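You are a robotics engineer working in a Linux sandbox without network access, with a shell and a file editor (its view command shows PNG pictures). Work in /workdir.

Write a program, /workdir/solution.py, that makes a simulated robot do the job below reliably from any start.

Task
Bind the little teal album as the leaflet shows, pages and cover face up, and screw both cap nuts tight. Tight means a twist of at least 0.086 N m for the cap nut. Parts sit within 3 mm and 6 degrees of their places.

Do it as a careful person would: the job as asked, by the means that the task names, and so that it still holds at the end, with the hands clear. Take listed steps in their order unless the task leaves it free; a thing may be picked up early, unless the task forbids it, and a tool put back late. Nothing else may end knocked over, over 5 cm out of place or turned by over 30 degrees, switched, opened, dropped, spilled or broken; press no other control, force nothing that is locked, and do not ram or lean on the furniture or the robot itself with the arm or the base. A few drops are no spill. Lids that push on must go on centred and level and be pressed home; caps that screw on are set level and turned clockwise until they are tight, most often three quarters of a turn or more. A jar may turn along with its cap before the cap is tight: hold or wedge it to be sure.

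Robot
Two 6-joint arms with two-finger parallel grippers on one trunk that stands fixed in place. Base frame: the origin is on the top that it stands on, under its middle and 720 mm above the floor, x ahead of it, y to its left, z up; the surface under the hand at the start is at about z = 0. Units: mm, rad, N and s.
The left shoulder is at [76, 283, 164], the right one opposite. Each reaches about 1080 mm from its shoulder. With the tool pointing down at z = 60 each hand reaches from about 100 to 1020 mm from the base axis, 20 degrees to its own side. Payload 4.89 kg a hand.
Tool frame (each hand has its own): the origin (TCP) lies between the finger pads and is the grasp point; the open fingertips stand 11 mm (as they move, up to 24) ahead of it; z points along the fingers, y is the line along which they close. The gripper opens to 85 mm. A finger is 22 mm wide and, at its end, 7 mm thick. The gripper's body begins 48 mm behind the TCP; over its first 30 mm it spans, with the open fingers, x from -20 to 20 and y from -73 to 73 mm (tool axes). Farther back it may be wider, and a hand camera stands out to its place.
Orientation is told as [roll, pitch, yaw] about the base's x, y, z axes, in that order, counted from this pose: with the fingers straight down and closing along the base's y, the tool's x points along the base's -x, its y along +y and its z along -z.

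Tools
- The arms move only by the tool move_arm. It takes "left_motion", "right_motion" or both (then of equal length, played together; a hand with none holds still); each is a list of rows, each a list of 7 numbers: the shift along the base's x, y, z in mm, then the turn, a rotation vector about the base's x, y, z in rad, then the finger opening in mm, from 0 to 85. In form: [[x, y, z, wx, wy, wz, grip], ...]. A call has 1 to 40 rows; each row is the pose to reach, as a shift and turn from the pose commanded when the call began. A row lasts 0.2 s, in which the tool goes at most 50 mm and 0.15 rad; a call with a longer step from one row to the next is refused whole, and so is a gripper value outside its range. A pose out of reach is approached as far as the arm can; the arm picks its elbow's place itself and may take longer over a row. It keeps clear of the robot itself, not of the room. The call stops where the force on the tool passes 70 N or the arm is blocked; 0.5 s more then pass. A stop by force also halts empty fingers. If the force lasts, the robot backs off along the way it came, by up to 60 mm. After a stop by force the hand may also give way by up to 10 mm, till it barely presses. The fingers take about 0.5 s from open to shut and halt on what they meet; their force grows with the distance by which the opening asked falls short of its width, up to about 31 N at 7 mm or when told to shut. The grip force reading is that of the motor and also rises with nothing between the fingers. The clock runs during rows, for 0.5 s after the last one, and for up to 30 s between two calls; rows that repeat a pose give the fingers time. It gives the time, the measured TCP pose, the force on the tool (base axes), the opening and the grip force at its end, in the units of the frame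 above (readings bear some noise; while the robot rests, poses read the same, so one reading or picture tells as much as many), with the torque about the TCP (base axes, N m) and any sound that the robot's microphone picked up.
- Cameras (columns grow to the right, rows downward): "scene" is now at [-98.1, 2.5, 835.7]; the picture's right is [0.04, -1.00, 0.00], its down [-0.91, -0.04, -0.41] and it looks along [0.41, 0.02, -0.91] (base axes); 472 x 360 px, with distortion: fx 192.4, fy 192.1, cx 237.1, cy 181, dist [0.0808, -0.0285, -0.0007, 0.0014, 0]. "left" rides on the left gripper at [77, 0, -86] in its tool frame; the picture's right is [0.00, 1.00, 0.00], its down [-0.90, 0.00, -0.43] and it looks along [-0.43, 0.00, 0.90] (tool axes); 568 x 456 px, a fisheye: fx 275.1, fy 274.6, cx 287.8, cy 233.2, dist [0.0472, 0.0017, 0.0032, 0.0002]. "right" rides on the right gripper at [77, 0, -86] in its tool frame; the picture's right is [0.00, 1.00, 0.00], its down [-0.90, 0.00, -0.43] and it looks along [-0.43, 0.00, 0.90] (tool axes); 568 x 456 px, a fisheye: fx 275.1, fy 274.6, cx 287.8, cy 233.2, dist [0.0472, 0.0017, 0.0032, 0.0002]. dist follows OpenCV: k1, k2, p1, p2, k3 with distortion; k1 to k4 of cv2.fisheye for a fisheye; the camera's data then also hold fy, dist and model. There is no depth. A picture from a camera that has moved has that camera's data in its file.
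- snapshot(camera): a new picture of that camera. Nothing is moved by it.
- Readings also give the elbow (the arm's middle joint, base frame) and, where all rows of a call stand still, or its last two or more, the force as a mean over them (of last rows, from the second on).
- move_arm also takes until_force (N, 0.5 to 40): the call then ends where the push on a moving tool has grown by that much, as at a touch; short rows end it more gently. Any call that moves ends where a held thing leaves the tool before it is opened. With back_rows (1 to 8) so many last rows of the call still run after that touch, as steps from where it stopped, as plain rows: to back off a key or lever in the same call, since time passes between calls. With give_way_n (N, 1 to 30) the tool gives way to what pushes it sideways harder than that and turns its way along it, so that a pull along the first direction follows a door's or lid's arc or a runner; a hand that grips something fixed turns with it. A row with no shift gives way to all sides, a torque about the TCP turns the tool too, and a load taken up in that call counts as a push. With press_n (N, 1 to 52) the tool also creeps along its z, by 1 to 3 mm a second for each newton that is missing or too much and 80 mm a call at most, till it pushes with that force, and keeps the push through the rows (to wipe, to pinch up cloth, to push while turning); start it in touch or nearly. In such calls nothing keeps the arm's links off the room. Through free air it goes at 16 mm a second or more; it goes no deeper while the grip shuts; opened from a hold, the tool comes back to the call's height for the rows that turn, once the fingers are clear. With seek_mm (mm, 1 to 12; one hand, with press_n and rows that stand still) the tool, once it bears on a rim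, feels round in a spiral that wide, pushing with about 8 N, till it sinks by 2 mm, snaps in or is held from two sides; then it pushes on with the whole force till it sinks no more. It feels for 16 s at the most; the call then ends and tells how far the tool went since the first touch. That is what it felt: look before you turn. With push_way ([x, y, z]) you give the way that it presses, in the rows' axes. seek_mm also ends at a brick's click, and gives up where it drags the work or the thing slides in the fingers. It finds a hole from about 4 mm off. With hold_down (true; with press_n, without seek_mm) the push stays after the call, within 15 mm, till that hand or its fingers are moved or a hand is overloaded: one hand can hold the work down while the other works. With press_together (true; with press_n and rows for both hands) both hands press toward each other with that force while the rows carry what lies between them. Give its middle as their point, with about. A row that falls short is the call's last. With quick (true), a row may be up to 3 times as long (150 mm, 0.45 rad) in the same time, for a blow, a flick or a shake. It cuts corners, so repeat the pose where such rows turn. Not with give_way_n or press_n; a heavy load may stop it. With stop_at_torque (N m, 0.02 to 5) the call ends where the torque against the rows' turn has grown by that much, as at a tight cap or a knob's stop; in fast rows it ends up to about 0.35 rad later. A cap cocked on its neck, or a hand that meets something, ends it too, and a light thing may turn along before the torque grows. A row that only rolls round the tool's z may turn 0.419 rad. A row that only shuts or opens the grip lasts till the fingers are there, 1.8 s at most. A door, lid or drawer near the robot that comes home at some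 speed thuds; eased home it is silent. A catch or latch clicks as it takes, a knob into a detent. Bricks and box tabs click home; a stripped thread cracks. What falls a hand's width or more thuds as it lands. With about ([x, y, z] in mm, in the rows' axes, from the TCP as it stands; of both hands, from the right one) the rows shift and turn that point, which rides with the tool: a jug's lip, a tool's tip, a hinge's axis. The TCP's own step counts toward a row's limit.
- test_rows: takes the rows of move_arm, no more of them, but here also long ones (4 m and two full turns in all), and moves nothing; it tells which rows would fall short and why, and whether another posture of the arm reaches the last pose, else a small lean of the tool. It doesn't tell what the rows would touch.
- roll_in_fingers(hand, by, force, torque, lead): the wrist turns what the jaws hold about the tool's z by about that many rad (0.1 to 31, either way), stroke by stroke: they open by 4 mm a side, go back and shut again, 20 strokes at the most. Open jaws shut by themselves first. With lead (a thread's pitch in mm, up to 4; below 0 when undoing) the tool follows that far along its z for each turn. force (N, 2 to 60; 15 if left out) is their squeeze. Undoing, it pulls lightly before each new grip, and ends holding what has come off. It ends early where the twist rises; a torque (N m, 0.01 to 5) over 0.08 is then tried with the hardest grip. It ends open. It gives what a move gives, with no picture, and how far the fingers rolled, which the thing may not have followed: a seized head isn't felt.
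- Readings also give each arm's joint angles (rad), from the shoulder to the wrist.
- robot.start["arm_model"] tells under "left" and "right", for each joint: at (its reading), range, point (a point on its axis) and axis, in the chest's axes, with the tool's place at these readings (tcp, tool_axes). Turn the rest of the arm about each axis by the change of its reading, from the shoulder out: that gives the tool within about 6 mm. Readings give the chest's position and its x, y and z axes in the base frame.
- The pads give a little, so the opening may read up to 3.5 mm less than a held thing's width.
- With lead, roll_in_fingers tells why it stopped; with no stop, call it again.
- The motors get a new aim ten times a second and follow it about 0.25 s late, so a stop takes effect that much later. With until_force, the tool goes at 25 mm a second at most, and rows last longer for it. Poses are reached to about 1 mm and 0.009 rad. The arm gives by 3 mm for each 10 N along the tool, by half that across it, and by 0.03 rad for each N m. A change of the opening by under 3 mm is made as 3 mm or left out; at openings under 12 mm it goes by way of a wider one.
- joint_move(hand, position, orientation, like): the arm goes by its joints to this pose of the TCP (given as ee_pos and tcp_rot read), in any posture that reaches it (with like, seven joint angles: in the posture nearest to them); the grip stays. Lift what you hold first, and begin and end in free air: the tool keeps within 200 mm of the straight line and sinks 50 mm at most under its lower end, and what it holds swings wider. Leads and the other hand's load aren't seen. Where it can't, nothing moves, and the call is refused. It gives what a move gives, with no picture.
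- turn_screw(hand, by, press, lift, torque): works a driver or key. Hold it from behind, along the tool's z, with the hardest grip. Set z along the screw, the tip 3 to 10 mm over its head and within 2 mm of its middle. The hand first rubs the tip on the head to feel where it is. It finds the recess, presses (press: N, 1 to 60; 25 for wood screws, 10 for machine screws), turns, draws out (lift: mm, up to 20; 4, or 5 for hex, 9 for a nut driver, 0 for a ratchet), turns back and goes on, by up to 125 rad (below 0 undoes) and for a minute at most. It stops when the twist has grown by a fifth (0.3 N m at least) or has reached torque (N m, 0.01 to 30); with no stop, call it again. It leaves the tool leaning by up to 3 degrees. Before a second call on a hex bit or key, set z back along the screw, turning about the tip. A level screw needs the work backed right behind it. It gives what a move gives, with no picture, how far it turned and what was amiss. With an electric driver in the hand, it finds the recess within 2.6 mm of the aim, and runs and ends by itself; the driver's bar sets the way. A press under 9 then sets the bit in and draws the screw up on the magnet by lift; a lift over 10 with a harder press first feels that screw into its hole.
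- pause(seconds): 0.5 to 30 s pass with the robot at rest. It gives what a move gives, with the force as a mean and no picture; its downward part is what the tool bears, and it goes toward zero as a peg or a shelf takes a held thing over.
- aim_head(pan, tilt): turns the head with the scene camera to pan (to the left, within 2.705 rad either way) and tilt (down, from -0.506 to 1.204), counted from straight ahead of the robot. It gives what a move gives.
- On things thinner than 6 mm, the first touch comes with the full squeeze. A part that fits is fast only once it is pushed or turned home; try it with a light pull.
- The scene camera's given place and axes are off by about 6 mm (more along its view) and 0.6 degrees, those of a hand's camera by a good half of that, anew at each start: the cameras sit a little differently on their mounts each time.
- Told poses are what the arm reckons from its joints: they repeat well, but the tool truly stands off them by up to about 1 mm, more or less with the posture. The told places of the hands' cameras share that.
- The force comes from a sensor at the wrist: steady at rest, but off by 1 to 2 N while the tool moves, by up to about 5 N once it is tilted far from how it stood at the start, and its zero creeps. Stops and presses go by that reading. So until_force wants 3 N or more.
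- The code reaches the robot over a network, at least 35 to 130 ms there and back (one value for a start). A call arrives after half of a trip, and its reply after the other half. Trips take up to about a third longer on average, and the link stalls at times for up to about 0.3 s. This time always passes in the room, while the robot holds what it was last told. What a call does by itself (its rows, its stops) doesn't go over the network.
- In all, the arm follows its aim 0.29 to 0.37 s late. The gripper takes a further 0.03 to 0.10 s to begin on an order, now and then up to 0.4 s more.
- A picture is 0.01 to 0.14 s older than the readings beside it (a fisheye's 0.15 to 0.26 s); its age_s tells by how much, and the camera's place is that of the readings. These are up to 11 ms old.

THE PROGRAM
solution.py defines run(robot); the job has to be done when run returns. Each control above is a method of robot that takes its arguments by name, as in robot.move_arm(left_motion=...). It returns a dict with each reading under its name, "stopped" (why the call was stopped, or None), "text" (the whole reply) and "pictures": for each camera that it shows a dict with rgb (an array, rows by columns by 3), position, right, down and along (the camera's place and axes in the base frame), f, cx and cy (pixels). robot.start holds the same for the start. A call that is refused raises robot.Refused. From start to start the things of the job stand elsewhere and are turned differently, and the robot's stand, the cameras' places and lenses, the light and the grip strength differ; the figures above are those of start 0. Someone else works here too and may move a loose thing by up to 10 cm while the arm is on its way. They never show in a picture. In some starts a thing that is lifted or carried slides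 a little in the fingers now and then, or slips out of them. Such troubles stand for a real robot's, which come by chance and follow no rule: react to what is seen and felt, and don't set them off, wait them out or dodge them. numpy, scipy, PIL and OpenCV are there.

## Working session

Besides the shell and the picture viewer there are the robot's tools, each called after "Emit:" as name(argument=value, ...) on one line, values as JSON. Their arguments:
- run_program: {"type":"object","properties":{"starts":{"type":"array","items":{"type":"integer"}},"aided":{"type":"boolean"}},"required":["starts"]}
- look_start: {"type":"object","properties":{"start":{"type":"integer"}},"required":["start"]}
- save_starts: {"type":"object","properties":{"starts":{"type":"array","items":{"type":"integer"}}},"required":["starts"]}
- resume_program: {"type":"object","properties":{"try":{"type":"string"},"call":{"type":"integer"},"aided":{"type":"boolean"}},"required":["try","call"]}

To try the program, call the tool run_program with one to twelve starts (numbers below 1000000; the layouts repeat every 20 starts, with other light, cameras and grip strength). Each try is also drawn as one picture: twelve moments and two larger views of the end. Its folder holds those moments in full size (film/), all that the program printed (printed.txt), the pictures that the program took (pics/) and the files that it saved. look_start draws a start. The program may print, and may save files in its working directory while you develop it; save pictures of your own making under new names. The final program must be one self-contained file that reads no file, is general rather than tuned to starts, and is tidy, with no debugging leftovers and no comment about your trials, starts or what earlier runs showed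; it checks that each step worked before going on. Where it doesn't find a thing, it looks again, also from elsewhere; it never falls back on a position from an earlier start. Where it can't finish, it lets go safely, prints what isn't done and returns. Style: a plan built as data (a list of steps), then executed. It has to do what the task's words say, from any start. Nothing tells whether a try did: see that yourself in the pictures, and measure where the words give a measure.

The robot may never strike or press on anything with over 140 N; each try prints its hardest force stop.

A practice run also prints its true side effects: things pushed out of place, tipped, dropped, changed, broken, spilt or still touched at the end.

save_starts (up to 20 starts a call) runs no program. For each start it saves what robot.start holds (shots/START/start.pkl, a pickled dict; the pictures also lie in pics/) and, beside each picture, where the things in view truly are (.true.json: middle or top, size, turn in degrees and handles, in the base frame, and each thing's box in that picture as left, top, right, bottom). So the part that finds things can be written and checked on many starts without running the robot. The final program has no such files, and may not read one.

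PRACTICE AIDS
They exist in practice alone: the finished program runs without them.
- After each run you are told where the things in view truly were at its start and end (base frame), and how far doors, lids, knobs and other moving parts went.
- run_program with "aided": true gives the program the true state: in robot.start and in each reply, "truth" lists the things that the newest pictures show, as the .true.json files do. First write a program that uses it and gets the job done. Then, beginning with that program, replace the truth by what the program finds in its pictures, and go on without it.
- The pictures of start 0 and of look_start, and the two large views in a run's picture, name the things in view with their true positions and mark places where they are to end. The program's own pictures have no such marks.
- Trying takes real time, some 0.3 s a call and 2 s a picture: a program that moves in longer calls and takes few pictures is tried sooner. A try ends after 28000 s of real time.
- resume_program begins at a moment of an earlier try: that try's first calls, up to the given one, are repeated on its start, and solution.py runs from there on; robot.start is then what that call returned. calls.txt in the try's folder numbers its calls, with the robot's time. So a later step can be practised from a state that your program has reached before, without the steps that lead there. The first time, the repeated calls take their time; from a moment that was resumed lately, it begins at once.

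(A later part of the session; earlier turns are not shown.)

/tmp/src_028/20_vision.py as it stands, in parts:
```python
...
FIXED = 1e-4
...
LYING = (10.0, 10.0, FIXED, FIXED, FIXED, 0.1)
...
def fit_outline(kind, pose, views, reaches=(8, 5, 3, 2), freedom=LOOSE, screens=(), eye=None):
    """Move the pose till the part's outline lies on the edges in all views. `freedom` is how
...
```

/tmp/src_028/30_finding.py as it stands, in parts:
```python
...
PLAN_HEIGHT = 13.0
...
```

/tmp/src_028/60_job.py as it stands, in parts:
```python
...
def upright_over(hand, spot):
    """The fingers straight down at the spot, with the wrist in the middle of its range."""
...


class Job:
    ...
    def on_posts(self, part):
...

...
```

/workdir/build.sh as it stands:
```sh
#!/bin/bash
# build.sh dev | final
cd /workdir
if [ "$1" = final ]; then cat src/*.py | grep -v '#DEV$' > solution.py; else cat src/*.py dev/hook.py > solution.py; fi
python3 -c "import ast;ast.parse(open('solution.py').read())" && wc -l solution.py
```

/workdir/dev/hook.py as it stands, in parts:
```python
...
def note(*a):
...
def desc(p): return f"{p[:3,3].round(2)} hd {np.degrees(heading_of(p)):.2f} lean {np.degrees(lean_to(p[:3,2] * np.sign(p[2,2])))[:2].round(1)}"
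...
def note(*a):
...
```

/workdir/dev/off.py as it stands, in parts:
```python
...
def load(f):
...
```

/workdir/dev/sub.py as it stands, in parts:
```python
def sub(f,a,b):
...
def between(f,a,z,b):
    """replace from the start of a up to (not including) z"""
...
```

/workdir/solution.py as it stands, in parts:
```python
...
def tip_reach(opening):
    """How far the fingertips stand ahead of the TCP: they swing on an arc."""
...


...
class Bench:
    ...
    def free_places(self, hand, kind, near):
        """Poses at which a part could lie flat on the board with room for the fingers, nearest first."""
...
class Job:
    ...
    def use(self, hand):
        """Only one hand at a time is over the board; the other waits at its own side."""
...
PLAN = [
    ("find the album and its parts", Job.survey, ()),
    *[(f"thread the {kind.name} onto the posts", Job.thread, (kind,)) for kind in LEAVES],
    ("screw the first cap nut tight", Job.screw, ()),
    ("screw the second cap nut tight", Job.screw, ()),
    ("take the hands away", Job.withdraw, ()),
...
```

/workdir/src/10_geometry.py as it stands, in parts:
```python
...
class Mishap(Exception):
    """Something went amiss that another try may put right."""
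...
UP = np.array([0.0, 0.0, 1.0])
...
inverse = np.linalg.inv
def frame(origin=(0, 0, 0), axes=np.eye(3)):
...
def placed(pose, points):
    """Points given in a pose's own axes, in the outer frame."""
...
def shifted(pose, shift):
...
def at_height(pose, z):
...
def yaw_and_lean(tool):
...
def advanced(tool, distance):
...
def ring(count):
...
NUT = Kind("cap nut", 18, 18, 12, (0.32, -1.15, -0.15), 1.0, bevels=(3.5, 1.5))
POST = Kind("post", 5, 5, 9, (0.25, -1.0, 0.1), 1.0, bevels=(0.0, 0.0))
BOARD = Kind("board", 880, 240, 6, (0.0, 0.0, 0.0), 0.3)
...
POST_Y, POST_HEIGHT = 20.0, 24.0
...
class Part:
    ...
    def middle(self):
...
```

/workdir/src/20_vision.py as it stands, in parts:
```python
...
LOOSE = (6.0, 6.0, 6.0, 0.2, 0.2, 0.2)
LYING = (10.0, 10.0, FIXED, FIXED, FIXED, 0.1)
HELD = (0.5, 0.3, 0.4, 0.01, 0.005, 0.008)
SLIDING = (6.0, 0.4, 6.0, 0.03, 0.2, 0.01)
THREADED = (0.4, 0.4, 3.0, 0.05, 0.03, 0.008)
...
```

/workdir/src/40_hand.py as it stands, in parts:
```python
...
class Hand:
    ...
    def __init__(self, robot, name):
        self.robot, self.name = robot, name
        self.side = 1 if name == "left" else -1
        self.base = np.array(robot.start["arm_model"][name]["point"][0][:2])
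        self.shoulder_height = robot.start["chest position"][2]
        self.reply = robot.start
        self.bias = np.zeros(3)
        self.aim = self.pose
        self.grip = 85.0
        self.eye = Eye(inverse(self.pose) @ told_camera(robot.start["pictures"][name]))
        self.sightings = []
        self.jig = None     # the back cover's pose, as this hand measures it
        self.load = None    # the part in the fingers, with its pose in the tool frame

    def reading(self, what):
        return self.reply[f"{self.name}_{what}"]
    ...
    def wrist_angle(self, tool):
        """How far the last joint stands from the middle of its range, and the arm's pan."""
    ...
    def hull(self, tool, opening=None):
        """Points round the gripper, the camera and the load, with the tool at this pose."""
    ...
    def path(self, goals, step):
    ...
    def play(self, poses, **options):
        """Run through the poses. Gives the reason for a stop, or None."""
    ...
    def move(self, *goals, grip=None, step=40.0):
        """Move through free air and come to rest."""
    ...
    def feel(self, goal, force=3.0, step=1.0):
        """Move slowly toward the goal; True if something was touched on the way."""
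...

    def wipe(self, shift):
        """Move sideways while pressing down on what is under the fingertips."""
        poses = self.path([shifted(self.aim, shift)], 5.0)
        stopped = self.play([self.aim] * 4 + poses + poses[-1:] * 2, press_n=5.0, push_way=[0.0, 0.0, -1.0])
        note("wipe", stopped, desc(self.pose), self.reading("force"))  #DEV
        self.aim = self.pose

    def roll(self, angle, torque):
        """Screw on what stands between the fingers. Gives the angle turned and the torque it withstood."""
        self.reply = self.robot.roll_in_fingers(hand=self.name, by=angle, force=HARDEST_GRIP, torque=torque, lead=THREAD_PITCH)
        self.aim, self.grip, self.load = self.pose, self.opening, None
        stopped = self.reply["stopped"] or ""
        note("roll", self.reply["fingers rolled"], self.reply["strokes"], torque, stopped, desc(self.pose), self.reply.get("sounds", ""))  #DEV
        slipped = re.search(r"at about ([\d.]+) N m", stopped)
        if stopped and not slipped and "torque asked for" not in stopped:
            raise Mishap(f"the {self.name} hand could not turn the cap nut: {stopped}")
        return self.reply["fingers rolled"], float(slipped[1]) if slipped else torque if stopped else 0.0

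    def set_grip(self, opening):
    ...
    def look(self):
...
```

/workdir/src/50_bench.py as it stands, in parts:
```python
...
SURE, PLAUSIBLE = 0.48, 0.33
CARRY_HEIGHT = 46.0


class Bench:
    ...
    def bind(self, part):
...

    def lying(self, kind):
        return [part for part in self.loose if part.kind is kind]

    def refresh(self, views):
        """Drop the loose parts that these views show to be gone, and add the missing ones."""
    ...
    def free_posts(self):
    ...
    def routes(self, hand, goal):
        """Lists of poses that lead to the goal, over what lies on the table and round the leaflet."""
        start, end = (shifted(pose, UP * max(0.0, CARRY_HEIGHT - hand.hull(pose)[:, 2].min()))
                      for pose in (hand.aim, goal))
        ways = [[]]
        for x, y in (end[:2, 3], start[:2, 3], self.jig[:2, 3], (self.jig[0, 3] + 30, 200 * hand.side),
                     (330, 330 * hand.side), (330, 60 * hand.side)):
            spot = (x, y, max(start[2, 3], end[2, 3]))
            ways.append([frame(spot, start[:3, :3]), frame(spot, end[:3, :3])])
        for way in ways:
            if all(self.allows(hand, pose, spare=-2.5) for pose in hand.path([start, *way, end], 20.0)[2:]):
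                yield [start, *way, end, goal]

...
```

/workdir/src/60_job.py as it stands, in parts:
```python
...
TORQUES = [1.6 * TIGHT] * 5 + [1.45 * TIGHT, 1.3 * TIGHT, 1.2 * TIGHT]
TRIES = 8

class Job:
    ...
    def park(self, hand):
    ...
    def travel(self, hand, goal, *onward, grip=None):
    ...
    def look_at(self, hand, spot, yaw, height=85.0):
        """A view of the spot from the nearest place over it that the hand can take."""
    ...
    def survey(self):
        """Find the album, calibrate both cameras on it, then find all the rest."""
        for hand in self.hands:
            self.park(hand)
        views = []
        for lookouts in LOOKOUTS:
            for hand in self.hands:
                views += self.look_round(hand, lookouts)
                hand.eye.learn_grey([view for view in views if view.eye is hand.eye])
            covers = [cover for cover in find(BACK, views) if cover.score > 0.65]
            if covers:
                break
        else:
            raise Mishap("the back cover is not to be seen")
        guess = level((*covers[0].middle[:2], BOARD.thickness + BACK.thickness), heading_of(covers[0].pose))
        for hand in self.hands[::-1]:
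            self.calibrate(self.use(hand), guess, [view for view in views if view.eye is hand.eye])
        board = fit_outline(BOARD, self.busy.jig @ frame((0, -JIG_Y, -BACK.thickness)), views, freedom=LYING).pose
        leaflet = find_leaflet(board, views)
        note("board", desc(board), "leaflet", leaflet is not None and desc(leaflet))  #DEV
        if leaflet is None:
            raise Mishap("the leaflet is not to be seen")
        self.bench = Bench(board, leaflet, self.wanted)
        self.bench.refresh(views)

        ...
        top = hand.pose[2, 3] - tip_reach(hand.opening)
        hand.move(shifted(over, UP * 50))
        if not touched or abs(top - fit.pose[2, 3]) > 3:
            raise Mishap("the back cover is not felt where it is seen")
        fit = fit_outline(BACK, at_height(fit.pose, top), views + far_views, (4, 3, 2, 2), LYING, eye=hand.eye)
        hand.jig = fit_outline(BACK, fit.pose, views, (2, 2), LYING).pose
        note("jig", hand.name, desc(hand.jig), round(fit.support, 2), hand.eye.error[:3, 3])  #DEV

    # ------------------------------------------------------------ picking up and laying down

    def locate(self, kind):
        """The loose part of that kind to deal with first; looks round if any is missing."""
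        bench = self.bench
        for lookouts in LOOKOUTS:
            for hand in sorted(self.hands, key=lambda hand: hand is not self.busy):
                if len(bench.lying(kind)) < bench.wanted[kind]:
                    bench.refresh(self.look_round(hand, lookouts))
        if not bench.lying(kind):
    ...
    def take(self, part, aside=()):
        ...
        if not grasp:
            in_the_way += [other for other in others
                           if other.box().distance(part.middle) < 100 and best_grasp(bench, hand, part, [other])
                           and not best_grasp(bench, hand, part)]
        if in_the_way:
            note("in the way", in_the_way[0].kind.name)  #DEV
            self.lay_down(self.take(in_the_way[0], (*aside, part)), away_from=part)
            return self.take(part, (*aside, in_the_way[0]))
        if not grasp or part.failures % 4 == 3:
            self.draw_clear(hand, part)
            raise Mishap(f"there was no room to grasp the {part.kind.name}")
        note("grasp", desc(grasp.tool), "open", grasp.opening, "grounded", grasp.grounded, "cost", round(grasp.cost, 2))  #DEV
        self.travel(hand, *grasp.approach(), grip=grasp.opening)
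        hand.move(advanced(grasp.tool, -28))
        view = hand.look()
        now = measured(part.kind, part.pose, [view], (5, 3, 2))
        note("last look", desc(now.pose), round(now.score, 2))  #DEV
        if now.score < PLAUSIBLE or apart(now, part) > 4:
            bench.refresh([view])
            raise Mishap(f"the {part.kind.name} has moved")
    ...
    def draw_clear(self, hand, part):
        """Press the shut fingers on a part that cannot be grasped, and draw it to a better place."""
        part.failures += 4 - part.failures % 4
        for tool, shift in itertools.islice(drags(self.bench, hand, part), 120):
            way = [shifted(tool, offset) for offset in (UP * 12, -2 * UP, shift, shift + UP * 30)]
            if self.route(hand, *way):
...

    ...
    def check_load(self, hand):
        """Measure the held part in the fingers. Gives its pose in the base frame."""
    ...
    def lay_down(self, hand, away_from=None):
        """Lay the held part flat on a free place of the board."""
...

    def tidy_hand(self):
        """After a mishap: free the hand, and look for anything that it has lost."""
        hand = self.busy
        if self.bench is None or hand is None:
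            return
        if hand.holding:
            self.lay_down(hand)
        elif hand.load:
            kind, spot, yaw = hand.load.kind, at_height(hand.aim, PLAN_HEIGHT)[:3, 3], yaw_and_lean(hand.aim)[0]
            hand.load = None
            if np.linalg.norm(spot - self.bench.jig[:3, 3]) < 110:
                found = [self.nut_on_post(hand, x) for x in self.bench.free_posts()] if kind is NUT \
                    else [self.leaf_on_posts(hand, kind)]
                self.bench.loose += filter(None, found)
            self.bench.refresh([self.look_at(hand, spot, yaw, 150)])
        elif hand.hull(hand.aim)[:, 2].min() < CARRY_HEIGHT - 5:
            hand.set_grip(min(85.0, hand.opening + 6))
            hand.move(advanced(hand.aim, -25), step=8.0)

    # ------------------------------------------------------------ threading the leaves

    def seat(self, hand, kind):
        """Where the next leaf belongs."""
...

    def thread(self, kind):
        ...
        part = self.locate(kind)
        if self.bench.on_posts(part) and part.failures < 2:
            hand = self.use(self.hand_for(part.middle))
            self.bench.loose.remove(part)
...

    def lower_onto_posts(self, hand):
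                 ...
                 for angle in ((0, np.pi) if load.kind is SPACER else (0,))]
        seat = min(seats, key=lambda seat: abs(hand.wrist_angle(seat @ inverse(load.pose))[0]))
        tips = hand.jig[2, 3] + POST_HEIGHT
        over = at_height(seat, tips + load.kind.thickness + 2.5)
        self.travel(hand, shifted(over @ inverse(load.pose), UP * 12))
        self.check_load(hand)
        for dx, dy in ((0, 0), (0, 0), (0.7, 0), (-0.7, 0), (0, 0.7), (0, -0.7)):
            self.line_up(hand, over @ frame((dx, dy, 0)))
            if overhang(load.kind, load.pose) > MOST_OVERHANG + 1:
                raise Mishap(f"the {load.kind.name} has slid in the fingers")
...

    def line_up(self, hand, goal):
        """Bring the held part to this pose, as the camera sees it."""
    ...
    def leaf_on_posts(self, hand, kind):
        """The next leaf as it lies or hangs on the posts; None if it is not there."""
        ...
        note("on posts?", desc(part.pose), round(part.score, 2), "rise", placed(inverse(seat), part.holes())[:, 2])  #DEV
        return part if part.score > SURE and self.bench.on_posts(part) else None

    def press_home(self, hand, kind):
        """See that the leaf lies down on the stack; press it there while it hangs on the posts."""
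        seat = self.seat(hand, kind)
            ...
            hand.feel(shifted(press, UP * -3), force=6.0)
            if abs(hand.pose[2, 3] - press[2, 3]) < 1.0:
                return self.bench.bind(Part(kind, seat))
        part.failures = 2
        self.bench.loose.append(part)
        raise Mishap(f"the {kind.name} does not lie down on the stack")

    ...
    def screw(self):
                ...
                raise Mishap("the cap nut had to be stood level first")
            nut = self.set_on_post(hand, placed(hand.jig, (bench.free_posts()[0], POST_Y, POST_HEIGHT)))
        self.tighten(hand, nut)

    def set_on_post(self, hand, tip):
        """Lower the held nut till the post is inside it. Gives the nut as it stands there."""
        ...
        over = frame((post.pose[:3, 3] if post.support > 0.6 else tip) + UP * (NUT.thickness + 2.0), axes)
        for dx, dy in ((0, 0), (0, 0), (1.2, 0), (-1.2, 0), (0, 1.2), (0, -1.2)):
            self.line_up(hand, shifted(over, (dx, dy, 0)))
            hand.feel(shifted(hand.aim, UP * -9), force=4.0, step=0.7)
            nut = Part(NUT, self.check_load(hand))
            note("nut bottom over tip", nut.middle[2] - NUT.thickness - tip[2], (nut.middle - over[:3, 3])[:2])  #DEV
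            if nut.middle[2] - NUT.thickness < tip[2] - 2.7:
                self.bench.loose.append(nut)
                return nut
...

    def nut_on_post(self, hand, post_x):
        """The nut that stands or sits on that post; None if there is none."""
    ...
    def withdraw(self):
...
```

```bash
cd /workdir && cp -r src /tmp/src_032 && cat > /tmp/e1.py <<'E'
import sys; sys.path.insert(0,'/workdir/dev')
from sub import *
sub('v',"""LYING = (10.0, 10.0, FIXED, FIXED, FIXED, 0.1)
""","""LYING = (10.0, 10.0, FIXED, FIXED, FIXED, 0.1)
ADRIFT = (100.0, 100.0, FIXED, FIXED, FIXED, 0.2)
""")
sub('h',"""        self.jig = None     # the back cover's pose, as this hand measures it
        self.load = None    # the part in the fingers, with its pose in the tool frame
""","""        self.jig = None      # the back cover's pose, as this hand measures it
        self.load = None     # the part in the fingers, with its pose in the tool frame
        self.outlook = None  # the view of the board's end from where this hand waits
""")
between('h',"    def wipe(self, shift):","    def roll(",'''    def wipe(self, *shifts):
        """Move sideways through these shifts while pressing down on what is under the fingertips."""
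        poses = self.path([shifted(self.aim, shift) for shift in shifts], 5.0)
        stopped = self.play([self.aim] * 4 + poses + poses[-1:] * 2, press_n=5.0, push_way=[0.0, 0.0, -1.0])
        note("wipe", stopped, desc(self.pose), self.reading("force"))  #DEV
        self.aim = self.pose

''')
sub('b',"""CARRY_HEIGHT = 46.0
""","""CLEAR_HEIGHT = 46.0
DROOP = 16.0    # room left under a carried leaf, which may tip in the fingers
""")
sub('b',"""    def lying(self, kind):
""","""    def follow(self, motion):
        \"\"\"Move the board and all that is on it.\"\"\"
        self.board, self.jig = motion @ self.board, motion @ self.jig
        for thing in self.floors + self.rests + self.bound + self.loose:
            thing.pose = motion @ thing.pose

    def lying(self, kind):
""")
sub('b',"""        start, end = (shifted(pose, UP * max(0.0, CARRY_HEIGHT - hand.hull(pose)[:, 2].min()))
                      for pose in (hand.aim, goal))
""","""        height = CLEAR_HEIGHT + DROOP * bool(hand.load and hand.load.kind is not NUT)
        start, end = (shifted(pose, UP * max(0.0, height - hand.hull(pose)[:, 2].min())) for pose in (hand.aim, goal))
""")
sub('j',"""        for hand in self.hands:
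            self.park(hand)
        views = []
""","""        for hand in self.hands:
            self.park(hand)
            hand.outlook = hand.look()
        views = []
""")
sub('j',"""    # ------------------------------------------------------------ picking up and laying down
""",'''    def board_motion(self, hands):
        """How the board has moved, as these waiting hands see it; also gives their new views."""
        before = fit_outline(BOARD, self.bench.board, [hand.outlook for hand in hands], freedom=LYING)
        views = [hand.look() for hand in hands]
        after = fit_outline(BOARD, before.pose, views, (80, 60, 40, 25, 14, 8, 5, 3, 2), ADRIFT)
        note("board watch", [hand.name for hand in hands], desc(inverse(before.pose) @ after.pose), round(before.support, 2), round(after.support, 2), after.sides[:4])  #DEV
        return (after.pose @ inverse(before.pose) if after.support > 0.6 * before.support else None), views

    def board_stays(self):
        """Whether the board lies where it did; if not, it is measured anew from both ends."""
        busy, jig = self.busy, self.bench.jig
        motion, _ = self.board_motion([hand for hand in self.hands if hand is not busy])
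        if motion is not None and np.linalg.norm((motion @ jig - jig)[:3, 3]) < 1.5:
            return True
        self.withdraw()
        self.busy = busy
        motion, views = self.board_motion(self.hands)
        if motion is None:
            raise Mishap("the board is not clearly seen")
        self.bench.follow(motion)
        for hand, view in zip(self.hands, views):
            hand.jig, hand.outlook = motion @ hand.jig, view
        return False

    def carry_to_album(self, hand, place):
        """Bring the held part to this pose in the back cover's frame, wherever that is by then."""
        for _ in range(3):
            self.travel(hand, hand.jig @ place @ inverse(hand.load.pose))
            self.check_load(hand)
            if self.board_stays():
                return
        raise Mishap("the board does not stay put")

    # ------------------------------------------------------------ picking up and laying down
''')
sub('j',"""        if not grasp or part.failures % 4 == 3:
            self.draw_clear(hand, part)
""","""        if not grasp or part.failures % 4 == 3:
            part.failures += 4 - part.failures % 4
            if not bench.on_posts(part):
                self.draw_clear(hand, part)
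""")
sub('j',"""        part.failures += 4 - part.failures % 4
        for tool, shift""","""        for tool, shift""")
between('j',"    def tidy_hand(self):","    # ------------------------------------------------------------ threading",'''    def tidy_hand(self):
        """After a mishap: free the hand, and look for anything that it has lost."""
        hand, bench = self.busy, self.bench
        if bench is None or hand is None:
            return
        spot, yaw = at_height(hand.aim, PLAN_HEIGHT)[:3, 3], yaw_and_lean(hand.aim)[0]
        if not hand.holding and hand.hull(hand.aim)[:, 2].min() < CLEAR_HEIGHT - 5:
            hand.grip = min(85.0, hand.opening + 6)
            hand.set_grip(hand.grip)
            hand.move(advanced(hand.aim, -25), step=8.0)
        self.board_stays()
        if hand.holding:
            self.lay_down(hand)
        elif hand.load:
            kind, hand.load = hand.load.kind, None
            if np.linalg.norm(spot - bench.jig[:3, 3]) < 110:
                found = [self.nut_on_post(hand, x) for x in bench.free_posts()] if kind is NUT \\
                    else [self.leaf_on_posts(hand, kind)]
                bench.loose += filter(None, found)
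            bench.refresh([self.look_at(hand, spot, yaw, 150)])

'''.replace("""            hand.grip = min(85.0, hand.opening + 6)
            hand.set_grip(hand.grip)
""","""            hand.set_grip(min(85.0, hand.opening + 6))
"""))
sub('j',"""        if self.bench.on_posts(part) and part.failures < 2:
""","""        if self.bench.on_posts(part) and part.failures != 1:
""")
sub('j',"""        seat = min(seats, key=lambda seat: abs(hand.wrist_angle(seat @ inverse(load.pose))[0]))
        tips = hand.jig[2, 3] + POST_HEIGHT
        over = at_height(seat, tips + load.kind.thickness + 2.5)
        self.travel(hand, shifted(over @ inverse(load.pose), UP * 12))
        self.check_load(hand)
        for dx, dy in ((0, 0), (0, 0), (0.7, 0), (-0.7, 0), (0, 0.7), (0, -0.7)):
            self.line_up(hand, over @ frame((dx, dy, 0)))
""","""        seat = min(seats, key=lambda seat: abs(hand.wrist_angle(seat @ inverse(load.pose))[0]))
        tips = hand.jig[2, 3] + POST_HEIGHT
        over = at_height(inverse(hand.jig) @ seat, POST_HEIGHT + load.kind.thickness + 2.5)
        self.carry_to_album(hand, shifted(over, UP * (DROOP + 12)))
        for dx, dy in ((0, 0), (0, 0), (0.7, 0), (-0.7, 0), (0, 0.7), (0, -0.7)):
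            self.line_up(hand, hand.jig @ over @ frame((dx, dy, 0)))
""")
sub('j',"""        return part if part.score > SURE and self.bench.on_posts(part) else None
""","""        return part if part.score > SURE and self.bench.on_posts(part) and part.middle[2] > seat[2, 3] - 2 else None
""")
sub('j',"""            if abs(hand.pose[2, 3] - press[2, 3]) < 1.0:
                return self.bench.bind(Part(kind, seat))
        part.failures = 2
""","""            if abs(hand.pose[2, 3] - press[2, 3]) < 1.0:
                return self.bench.bind(Part(kind, seat))
            hand.wipe(*2 * ring(8), *1.2 * ring(8), np.zeros(3))
        part.failures = 1
""")
sub('j',"""press it there while it hangs on the posts.""","""while it hangs on the posts, press and rub it.""")
sub('j',"""            nut = self.set_on_post(hand, placed(hand.jig, (bench.free_posts()[0], POST_Y, POST_HEIGHT)))
""","""            nut = self.set_on_post(hand, np.array([bench.free_posts()[0], POST_Y, POST_HEIGHT]))
""")
between('j',"    def set_on_post(self, hand, tip):","        for dx, dy in ((0, 0), (0, 0), (1.2, 0)",'''    def set_on_post(self, hand, place):
        """Lower the held nut till the post is inside it. Gives the nut as it stands there."""
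        tip = placed(hand.jig, place)
        axes = hand.upright_over(tip)[:3, :3] @ hand.load.pose[:3, :3]
        self.carry_to_album(hand, inverse(hand.jig) @ frame(tip + UP * (NUT.thickness + 26), axes))
        post = fit_outline(POST, hand.jig @ frame(place), [hand.look()], (8, 5, 3, 2, 2), LYING)
        note("post", post.pose[:3, 3] - tip, round(post.support, 2))  #DEV
        tip = post.pose[:3, 3] if post.support > 0.6 else placed(hand.jig, place)
        over = frame(tip + UP * (NUT.thickness + 2.0), axes)
''')
sub('j',"""            hand.feel(shifted(hand.aim, UP * -9), force=4.0, step=0.7)
            nut =""","""            touched = hand.feel(shifted(hand.aim, UP * -9), force=4.0, step=0.7)
            nut =""")
sub('j',"""            if nut.middle[2] - NUT.thickness < tip[2] - 2.7:
""","""            if touched and nut.middle[2] - NUT.thickness < tip[2] - 2.7:
""")
sub('j',"TRIES = 8","TRIES = 12")
E
python3 /tmp/e1.py && grep -n "CARRY_HEIGHT" src/*.py; sed -n '/def lower_onto_posts/,/def line_up/p' src/60_job.py; cat dev/res.py dev/one.py dev/noroll.py
```

```text
    def lower_onto_posts(self, hand):
        load = hand.load
        seats = [self.seat(hand, load.kind) @ frame(axes=turn(UP * angle))
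                 for angle in ((0, np.pi) if load.kind is SPACER else (0,))]
        seat = min(seats, key=lambda seat: abs(hand.wrist_angle(seat @ inverse(load.pose))[0]))
        tips = hand.jig[2, 3] + POST_HEIGHT
        over = at_height(inverse(hand.jig) @ seat, POST_HEIGHT + load.kind.thickness + 2.5)
        self.carry_to_album(hand, shifted(over, UP * (DROOP + 12)))
        for dx, dy in ((0, 0), (0, 0), (0.7, 0), (-0.7, 0), (0, 0.7), (0, -0.7)):
            self.line_up(hand, hand.jig @ over @ frame((dx, dy, 0)))
            if overhang(load.kind, load.pose) > MOST_OVERHANG + 1:
                raise Mishap(f"the {load.kind.name} has slid in the fingers")
            floor = hand.jig[2, 3] + self.bench.crest + 0.8
            hand.feel(shifted(hand.aim, UP * (floor - hand.hull(hand.pose)[:, 2].min())))
            part = Part(load.kind, self.check_load(hand))
            note("lowered", desc(part.pose), "holes", placed(inverse(hand.jig), part.holes()).ravel())  #DEV
            if load.score > PLAUSIBLE and part.holes()[:, 2].max() - load.kind.thickness < tips - 2.5:
                return
            hand.move(shifted(hand.aim, UP * (tips + 8 - part.box().corners()[:, 2].min())), step=6.0)
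        raise Mishap(f"the {load.kind.name} does not go over the posts")

    def line_up(self, hand, goal):
"""res.py run:cp [run:cp ...] [extra.py] : build solution.py to resume at those checkpoints; prints the call numbers"""
import sys, pickle, subprocess
subprocess.run(['/workdir/build.sh', 'dev'], stdout=subprocess.DEVNULL)
states, extra = {}, ''
for a in sys.argv[1:]:
    if a.endswith('.py'): extra += '\n' + open(a).read(); continue
    run, cp = a.split(':')
    raw = pickle.load(open(f'/workdir/runs/{run}/states.pkl', 'rb'))[int(cp)]; st = pickle.loads(raw)
    states[st['time']] = raw
    L = [l.split() for l in open(f'/workdir/runs/{run}/calls.txt')]
    best = min(abs(float(l[1]) - st['time']) for l in L)
    print(run, st['tag'], st['step'], st['time'], [' '.join(l) for l in L if abs(float(l[1]) - st['time']) < best + 0.25])
s = open('/workdir/solution.py').read().replace('RESUME = None', f'RESUME = {states!r}')
open('/workdir/solution.py', 'w').write(s + extra)
_screw = Job.screw
def _once(self, *a):
    _T['n'] = _T.get('n', 0)
    if _T['n'] >= 1: return
    _T['fn'](self, *a); _T['n'] += 1
for _i, (_n, _f, _a) in enumerate(PLAN[:-1]):
    def _mk(f):
        def g(self, *a):
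            if _T.get('done'): return
            f(self, *a); _T['done'] = True
        return g
    PLAN[_i] = (_n, _mk(_f), _a)
def _no_tighten(self, hand, nut):
    if hand.load: self.let_go(hand, 8.0)
    self.bench.loose.remove(nut); self.bench.bind(nut)
Job.tighten = _no_tighten
```

```bash
cd /workdir && cat > dev/push.py <<'E'
def _push_board(job):
    code = int(abs(job.robot.start['left_ee_pos'][0]) * 10)
    if code % 3: return
    hand = job.use(job.hands[code // 3 % 2]); b = job.bench
    place = next(b.free_places(hand, NUT, frame((330, 300 * hand.side, 0))))
    tool = hand.upright_over(at_height(place, 6 + tip_reach(0))[:3, 3])
    job.travel(hand, shifted(tool, UP * 10), grip=0.0); hand.feel(shifted(tool, UP * -3))
    poses = hand.path([shifted(hand.aim, (-14, -22 * hand.side, 0))], 3.0)
    hand.play([hand.aim] * 8 + poses + poses[-1:] * 2, press_n=30.0, push_way=[0.0, 0.0, -1.0]); hand.aim = hand.pose
    note('PUSHED', desc(hand.pose), hand.reading('force'))
    hand.play(hand.path([shifted(hand.aim, UP * 40)], 8.0)); hand.aim = hand.pose
PLAN.insert(2, ("push", _push_board, ()))
E
./build.sh dev && cat dev/push.py >> solution.py && python3 -m pyflakes solution.py 2>/dev/null | head; python3 -c "import ast;ast.parse(open('solution.py').read())"
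```

```text
1744 solution.py
```

Emit:
run_program(starts=[20,7,40,41,42,43,44,46,49,50,53,54], aided=true)

```text
start 20: the program ran to its end; ended at 848 s after 312 calls; force stops 0; side effects: none; picture: runs/036_start20/film.png
truly, at the start (base frame, mm): yellow album page middle [367.0, -147.0, 18.0], turned -105.0 degrees; spacer strip middle [183.0, 208.0, 8.0], turned -17.0 degrees; pink album page middle [277.0, 348.0, 15.0], turned -122.0 degrees; spacer strip middle [264.0, -298.0, 21.0], turned 171.0 degrees; cream album page middle [339.0, 183.0, 15.0], turned 139.0 degrees; front cover middle [240.0, -345.0, 18.0], turned -88.0 degrees; cap nut middle [398.0, -250.0, 12.0], turned 81.0 degrees; cap nut middle [252.0, -133.0, 12.0], turned -104.0 degrees; iron heat dial middle [770.0, 95.0, 238.0], turned to 0.0 degrees (shut 0.0, open 270.0); iron middle [770.0, 110.0, 235.0], turned -90.0 degrees; album leaflet middle [520.0, -15.0, 133.0], turned -90.0 degrees; quilt square middle [768.0, -332.0, 160.0], its own corners [[923.0, -160.0, 160.0], [619.0, -178.0, 163.0], [624.0, -484.0, 161.0], [927.0, -468.0, 167.0]], 100% lying open; ironing board middle [770.0, -300.0, -281.0], turned -90.0 degrees; album project board middle [290.0, -15.0, 8.0], turned -90.0 degrees
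truly, at the end (base frame, mm): yellow album page middle [250.0, -15.0, 11.0], turned -89.0 degrees; spacer strip middle [269.0, -15.0, 18.0], turned -89.0 degrees; pink album page middle [250.0, -15.0, 17.0], turned -89.0 degrees; cream album page middle [250.0, -15.0, 20.0], turned -89.0 degrees; front cover middle [250.0, -14.0, 23.0], turned -90.0 degrees; cap nut middle [270.0, -55.0, 30.0], turned 88.0 degrees; cap nut middle [270.0, 25.0, 30.0], turned -123.0 degrees
truly, parts that move: iron heat dial turns from 0 (shut) to 270 (open) degrees: 0 at the start, 0 to 0 on the way, 0 at the end
The album is bound.

start 7: the program ran to its end; ended at 1052 s after 448 calls; force stops 0; side effects: none; picture: runs/036_start7/film.png
truly, at the start (base frame, mm): yellow album page middle [372.0, -252.0, 18.0], turned 48.0 degrees; spacer strip middle [218.0, 126.0, 7.0], turned 26.0 degrees; pink album page middle [451.0, 314.0, 12.0], turned 2.0 degrees; spacer strip middle [430.0, -382.0, 8.0], turned 107.0 degrees; cream album page middle [384.0, 134.0, 13.0], turned 175.0 degrees; front cover middle [290.0, -395.0, 18.0], turned -88.0 degrees; cap nut middle [224.0, 46.0, 12.0], turned 38.0 degrees; cap nut middle [211.0, -224.0, 6.0], turned -56.0 degrees; album leaflet middle [570.0, -65.0, 133.0], turned -90.0 degrees; quilt square middle [818.0, -382.0, 160.0], its own corners [[973.0, -210.0, 160.0], [669.0, -228.0, 163.0], [674.0, -534.0, 161.0], [977.0, -518.0, 167.0]], 100% lying open; ironing board middle [820.0, -350.0, -281.0], turned -90.0 degrees; iron heat dial middle [820.0, 45.0, 238.0], turned to 0.0 degrees (shut 0.0, open 270.0); iron middle [820.0, 60.0, 235.0], turned -90.0 degrees; album project board middle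 [340.0, -65.0, 8.0], turned -90.0 degrees; back cover middle [300.0, -65.0, 20.0], turned -90.0 degrees
truly, at the end (base frame, mm): yellow album page middle [300.0, -65.0, 11.0], turned -90.0 degrees; pink album page middle [300.0, -65.0, 17.0], turned -90.0 degrees; front cover middle [299.0, -65.0, 23.0], turned -90.0 degrees; cap nut middle [319.0, -25.0, 30.0], turned -3.0 degrees; cap nut middle [320.0, -105.0, 30.0], turned -118.0 degrees
truly, parts that move: iron heat dial turns from 0 (shut) to 270 (open) degrees: 0 at the start, 0 to 0 on the way, 0 at the end
The album is bound.

start 40: the simulator could not run this start; take another

start 41: the program ran to its end; ended at 888 s after 305 calls; force stops 0; side effects: none; picture: runs/036_start41/film.png
truly, at the start (base frame, mm): yellow album page middle [369.0, -243.0, 15.0], turned 133.0 degrees; spacer strip middle [319.0, 64.0, 8.0], turned -39.0 degrees; pink album page middle [424.0, 289.0, 14.0], turned 167.0 degrees; spacer strip middle [216.0, -206.0, 7.0], turned -61.0 degrees; cream album page middle [359.0, 152.0, 15.0], turned 136.0 degrees; front cover middle [290.0, -395.0, 18.0], turned -88.0 degrees; cap nut middle [209.0, -158.0, 6.0], turned -73.0 degrees; cap nut middle [346.0, -441.0, 12.0], turned 152.0 degrees; album leaflet middle [570.0, -65.0, 133.0], turned -90.0 degrees; iron heat dial middle [820.0, 45.0, 238.0], turned to 0.0 degrees (shut 0.0, open 270.0); quilt square middle [818.0, -382.0, 160.0], its own corners [[973.0, -210.0, 160.0], [669.0, -228.0, 163.0], [674.0, -534.0, 161.0], [977.0, -518.0, 167.0]], 100% lying open; iron middle [820.0, 60.0, 235.0], turned -90.0 degrees; album project board middle [340.0, -65.0, 8.0], turned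 -90.0 degrees; ironing board middle [820.0, -350.0, -281.0], turned -90.0 degrees; back cover middle [300.0, -65.0, 20.0], turned -90.0 degrees
truly, at the end (base frame, mm): yellow album page middle [301.0, -65.0, 11.0], turned -89.0 degrees; pink album page middle [300.0, -66.0, 17.0], turned -90.0 degrees; spacer strip middle [320.0, -65.0, 13.0], turned -89.0 degrees; front cover middle [300.0, -66.0, 23.0], turned -90.0 degrees; cap nut middle [320.0, -105.0, 30.0], turned -72.0 degrees; cap nut middle [320.0, -25.0, 30.0], turned -160.0 degrees
truly, parts that move: iron heat dial turns from 0 (shut) to 270 (open) degrees: 0 at the start, 0 to 0 on the way, 0 at the end
The album is bound.

start 42: the program ran to its end; ended at 937 s after 508 calls; force stops 13, the hardest at 81 N; side effects: album front is still touched; album nut is still touched; picture: runs/036_start42/film.png
truly, at the start (base frame, mm): yellow album page middle [407.0, -160.0, 16.0], turned -93.0 degrees; spacer strip middle [311.0, 63.0, 16.0], turned -167.0 degrees; pink album page middle [362.0, 199.0, 15.0], turned -162.0 degrees; spacer strip middle [246.0, -288.0, 8.0], turned 155.0 degrees; cream album page middle [402.0, 4.0, 13.0], turned -108.0 degrees; front cover middle [290.0, -395.0, 18.0], turned -88.0 degrees; cap nut middle [241.0, -101.0, 12.0], turned 18.0 degrees; cap nut middle [236.0, 8.0, 12.0], turned -162.0 degrees; iron heat dial middle [820.0, 45.0, 238.0], turned to 0.0 degrees (shut 0.0, open 270.0); iron middle [820.0, 60.0, 235.0], turned -90.0 degrees; quilt square middle [818.0, -382.0, 160.0], its own corners [[973.0, -210.0, 160.0], [669.0, -227.0, 163.0], [674.0, -534.0, 161.0], [977.0, -518.0, 167.0]], 100% lying open;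 album leaflet middle [570.0, -65.0, 133.0], turned -90.0 degrees; ironing board middle [820.0, -350.0, -281.0], turned -90.0 degrees
truly, at the end (base frame, mm): yellow album page middle [477.0, -468.0, 11.0], turned 153.0 degrees; front cover middle [477.0, -468.0, 23.0], turned 154.0 degrees; cap nut middle [432.0, -468.0, 35.0], turned -99.0 degrees; cap nut middle [504.0, -503.0, 30.0], turned 48.0 degrees; back cover middle [477.0, -468.0, 19.0], turned 153.0 degrees; ironing board middle [820.0, -350.0, -281.0], turned -90.0 degrees; quilt square middle [818.0, -382.0, 160.0], its own corners [[973.0, -210.0, 160.0], [669.0, -227.0, 163.0], [674.0, -534.0, 161.0], [977.0, -518.0, 167.0]], 100% lying open; album project board middle [341.0, -66.0, 8.0], turned -90.0 degrees; album leaflet middle [570.0, -65.0, 133.0], turned -90.0 degrees
truly, parts that move: iron heat dial turns from 0 (shut) to 270 (open) degrees: 0 at the start, 0 to 0 on the way, 0 at the end
Stopped: the right hand was stopped: stopped in row 6 (right hand): the force on the tool passed its limit at 70 N (the readings are from after the stop); the commanded pose is now the measured one. Not done: screw the second cap nut tight

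start 43: the program ran to its end; ended at 1025 s after 382 calls; force stops 0; side effects: none; picture: runs/036_start43/film.png
truly, at the start (base frame, mm): yellow album page middle [351.0, -259.0, 9.0], turned 59.0 degrees; spacer strip middle [300.0, 29.0, 8.0], turned -174.0 degrees; pink album page middle [364.0, 369.0, 11.0], turned 160.0 degrees; spacer strip middle [415.0, -354.0, 15.0], turned -175.0 degrees; cream album page middle [349.0, 100.0, 13.0], turned 145.0 degrees; front cover middle [290.0, -395.0, 18.0], turned -88.0 degrees; cap nut middle [224.0, -14.0, 12.0], turned -30.0 degrees; cap nut middle [455.0, -451.0, 12.0], turned 162.0 degrees; album leaflet middle [570.0, -65.0, 133.0], turned -90.0 degrees; iron heat dial middle [820.0, 45.0, 238.0], turned to 0.0 degrees (shut 0.0, open 270.0); album project board middle [340.0, -65.0, 8.0], turned -90.0 degrees; iron middle [820.0, 60.0, 235.0], turned -90.0 degrees; back cover middle [300.0, -65.0, 20.0], turned -90.0 degrees; quilt square middle [818.0, -382.0, 160.0], its own corners [[973.0, -210.0, 160.0], [669.0, -228.0, 163.0], [674.0, -534.0, 161.0], [977.0, -518.0, 167.0]], 100% lying open; ironing board middle [820.0, -350.0, -281.0], turned -90.0 degrees
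truly, at the end (base frame, mm): yellow album page middle [300.0, -65.0, 11.0], turned -89.0 degrees; pink album page middle [300.0, -65.0, 17.0], turned -89.0 degrees; front cover middle [299.0, -65.0, 23.0], turned -90.0 degrees; cap nut middle [319.0, -25.0, 30.0], turned -88.0 degrees; cap nut middle [320.0, -105.0, 30.0], turned -167.0 degrees
truly, parts that move: iron heat dial turns from 0 (shut) to 270 (open) degrees: 0 at the start, 0 to 0 on the way, 0 at the end
The album is bound.

start 44: the program ran to its end; ended at 922 s after 321 calls; force stops 0; side effects: none; picture: runs/036_start44/film.png
truly, at the start (base frame, mm): yellow album page middle [340.0, -224.0, 14.0], turned 118.0 degrees; spacer strip middle [214.0, -25.0, 6.0], turned 73.0 degrees; pink album page middle [356.0, 285.0, 15.0], turned 41.0 degrees; spacer strip middle [285.0, -262.0, 8.0], turned 107.0 degrees; cream album page middle [350.0, 115.0, 13.0], turned 71.0 degrees; front cover middle [290.0, -395.0, 18.0], turned -88.0 degrees; cap nut middle [248.0, -237.0, 12.0], turned -42.0 degrees; cap nut middle [222.0, -163.0, 12.0], turned 87.0 degrees; quilt square middle [818.0, -382.0, 160.0], its own corners [[973.0, -210.0, 160.0], [669.0, -228.0, 163.0], [674.0, -534.0, 161.0], [977.0, -518.0, 167.0]], 100% lying open; iron heat dial middle [820.0, 45.0, 238.0], turned to 0.0 degrees (shut 0.0, open 270.0); album leaflet middle [570.0, -65.0, 133.0], turned -90.0 degrees; iron middle [820.0, 60.0, 235.0], turned -90.0 degrees; ironing board middle [820.0, -350.0, -281.0], turned -90.0 degrees; album project board middle [340.0, -65.0, 8.0], turned -90.0 degrees; back cover middle [300.0, -65.0, 20.0], turned -90.0 degrees
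truly, at the end (base frame, mm): yellow album page middle [300.0, -66.0, 11.0], turned -90.0 degrees; pink album page middle [300.0, -65.0, 17.0], turned -89.0 degrees; cream album page middle [301.0, -65.0, 20.0], turned -89.0 degrees; front cover middle [300.0, -66.0, 23.0], turned -89.0 degrees; cap nut middle [320.0, -25.0, 30.0], turned -45.0 degrees; cap nut middle [320.0, -105.0, 30.0], turned 57.0 degrees
truly, parts that move: iron heat dial turns from 0 (shut) to 270 (open) degrees: 0 at the start, 0 to 0 on the way, 0 at the end
The album is bound.

start 46: the program ran to its end; ended at 985 s after 352 calls; force stops 0; side effects: none; picture: runs/036_start46/film.png
truly, at the start (base frame, mm): yellow album page middle [395.0, -235.0, 19.0], turned -92.0 degrees; spacer strip middle [404.0, 357.0, 13.0], turned -97.0 degrees; pink album page middle [464.0, 214.0, 11.0], turned -178.0 degrees; spacer strip middle [270.0, -235.0, 8.0], turned 163.0 degrees; cream album page middle [375.0, 98.0, 17.0], turned 102.0 degrees; front cover middle [290.0, -395.0, 18.0], turned -88.0 degrees; cap nut middle [291.0, 115.0, 12.0], turned 30.0 degrees; cap nut middle [395.0, -371.0, 12.0], turned -81.0 degrees; album leaflet middle [570.0, -65.0, 133.0], turned -90.0 degrees; iron heat dial middle [820.0, 45.0, 238.0], turned to 0.0 degrees (shut 0.0, open 270.0); iron middle [820.0, 60.0, 235.0], turned -90.0 degrees; quilt square middle [818.0, -382.0, 160.0], its own corners [[973.0, -210.0, 160.0], [669.0, -227.0, 163.0], [674.0, -534.0, 161.0], [977.0, -518.0, 167.0]], 100% lying open; album project board middle [340.0, -65.0, 8.0], turned -90.0 degrees; back cover middle [300.0, -65.0, 20.0], turned -90.0 degrees; ironing board middle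 [820.0, -350.0, -281.0], turned -90.0 degrees
truly, at the end (base frame, mm): yellow album page middle [300.0, -66.0, 11.0], turned -90.0 degrees; pink album page middle [300.0, -66.0, 17.0], turned -89.0 degrees; front cover middle [299.0, -65.0, 23.0], turned -90.0 degrees; cap nut middle [319.0, -25.0, 30.0], turned -9.0 degrees; cap nut middle [320.0, -105.0, 30.0], turned -4.0 degrees
truly, parts that move: iron heat dial turns from 0 (shut) to 270 (open) degrees: 0 at the start, 0 to 0 on the way, 0 at the end
The album is bound.

start 49: the program ran to its end; ended at 849 s after 309 calls; force stops 0; side effects: none; picture: runs/036_start49/film.png
truly, at the start (base frame, mm): yellow album page middle [386.0, -163.0, 15.0], turned -9.0 degrees; spacer strip middle [439.0, 363.0, 12.0], turned -66.0 degrees; pink album page middle [229.0, 201.0, 9.0], turned 107.0 degrees; spacer strip middle [266.0, -99.0, 8.0], turned 146.0 degrees; cream album page middle [395.0, 205.0, 17.0], turned -91.0 degrees; front cover middle [290.0, -295.0, 18.0], turned -88.0 degrees; cap nut middle [238.0, -114.0, 12.0], turned -167.0 degrees; cap nut middle [230.0, 25.0, 12.0], turned -139.0 degrees; quilt square middle [818.0, -282.0, 160.0], its own corners [[973.0, -110.0, 160.0], [669.0, -128.0, 163.0], [674.0, -434.0, 161.0], [977.0, -418.0, 167.0]], 100% lying open; iron heat dial middle [820.0, 145.0, 238.0], turned to 0.0 degrees (shut 0.0, open 270.0); iron middle [820.0, 160.0, 235.0], turned -90.0 degrees; ironing board middle [820.0, -250.0, -281.0], turned -90.0 degrees; album leaflet middle [570.0, 35.0, 133.0], turned -90.0 degrees
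truly, at the end (base frame, mm): yellow album page middle [300.0, 35.0, 11.0], turned -89.0 degrees; pink album page middle [300.0, 35.0, 17.0], turned -89.0 degrees; cream album page middle [300.0, 35.0, 20.0], turned -89.0 degrees; front cover middle [300.0, 35.0, 23.0], turned -89.0 degrees; cap nut middle [320.0, -5.0, 30.0], turned 159.0 degrees; cap nut middle [320.0, 75.0, 30.0], turned -176.0 degrees
truly, parts that move: iron heat dial turns from 0 (shut) to 270 (open) degrees: 0 at the start, 0 to 0 on the way, 0 at the end
The album is bound.

start 50: the simulator could not run this start; take another

start 53: the simulator could not run this start; take another

start 54: the program ran to its end; ended at 1003 s after 362 calls; force stops 0; side effects: none; picture: runs/036_start54/film.png
truly, at the start (base frame, mm): yellow album page middle [386.0, -287.0, 19.0], turned -93.0 degrees; spacer strip middle [394.0, 194.0, 18.0], turned 127.0 degrees; pink album page middle [393.0, 373.0, 9.0], turned 23.0 degrees; spacer strip middle [240.0, -237.0, 8.0], turned 2.0 degrees; cream album page middle [395.0, -6.0, 13.0], turned 67.0 degrees; front cover middle [290.0, -395.0, 18.0], turned -88.0 degrees; cap nut middle [222.0, -78.0, 12.0], turned 135.0 degrees; cap nut middle [466.0, -460.0, 9.0], turned -56.0 degrees; album leaflet middle [570.0, -65.0, 133.0], turned -90.0 degrees; quilt square middle [818.0, -382.0, 160.0], its own corners [[973.0, -210.0, 160.0], [669.0, -228.0, 163.0], [674.0, -534.0, 161.0], [977.0, -518.0, 167.0]], 100% lying open; ironing board middle [820.0, -350.0, -281.0], turned -90.0 degrees; iron heat dial middle [820.0, 45.0, 238.0], turned to 0.0 degrees (shut 0.0, open 270.0); iron middle [820.0,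 60.0, 235.0], turned -90.0 degrees; album project board middle [340.0, -65.0, 8.0], turned -90.0 degrees; back cover middle [300.0, -65.0, 20.0], turned -90.0 degrees
truly, at the end (base frame, mm): yellow album page middle [299.0, -66.0, 11.0], turned -90.0 degrees; pink album page middle [300.0, -66.0, 17.0], turned -89.0 degrees; front cover middle [299.0, -66.0, 23.0], turned -90.0 degrees; cap nut middle [319.0, -26.0, 30.0], turned -17.0 degrees; cap nut middle [319.0, -106.0, 30.0], turned -80.0 degrees
truly, parts that move: iron heat dial turns from 0 (shut) to 270 (open) degrees: 0 at the start, 0 to 0 on the way, 0 at the end
The album is bound.
```

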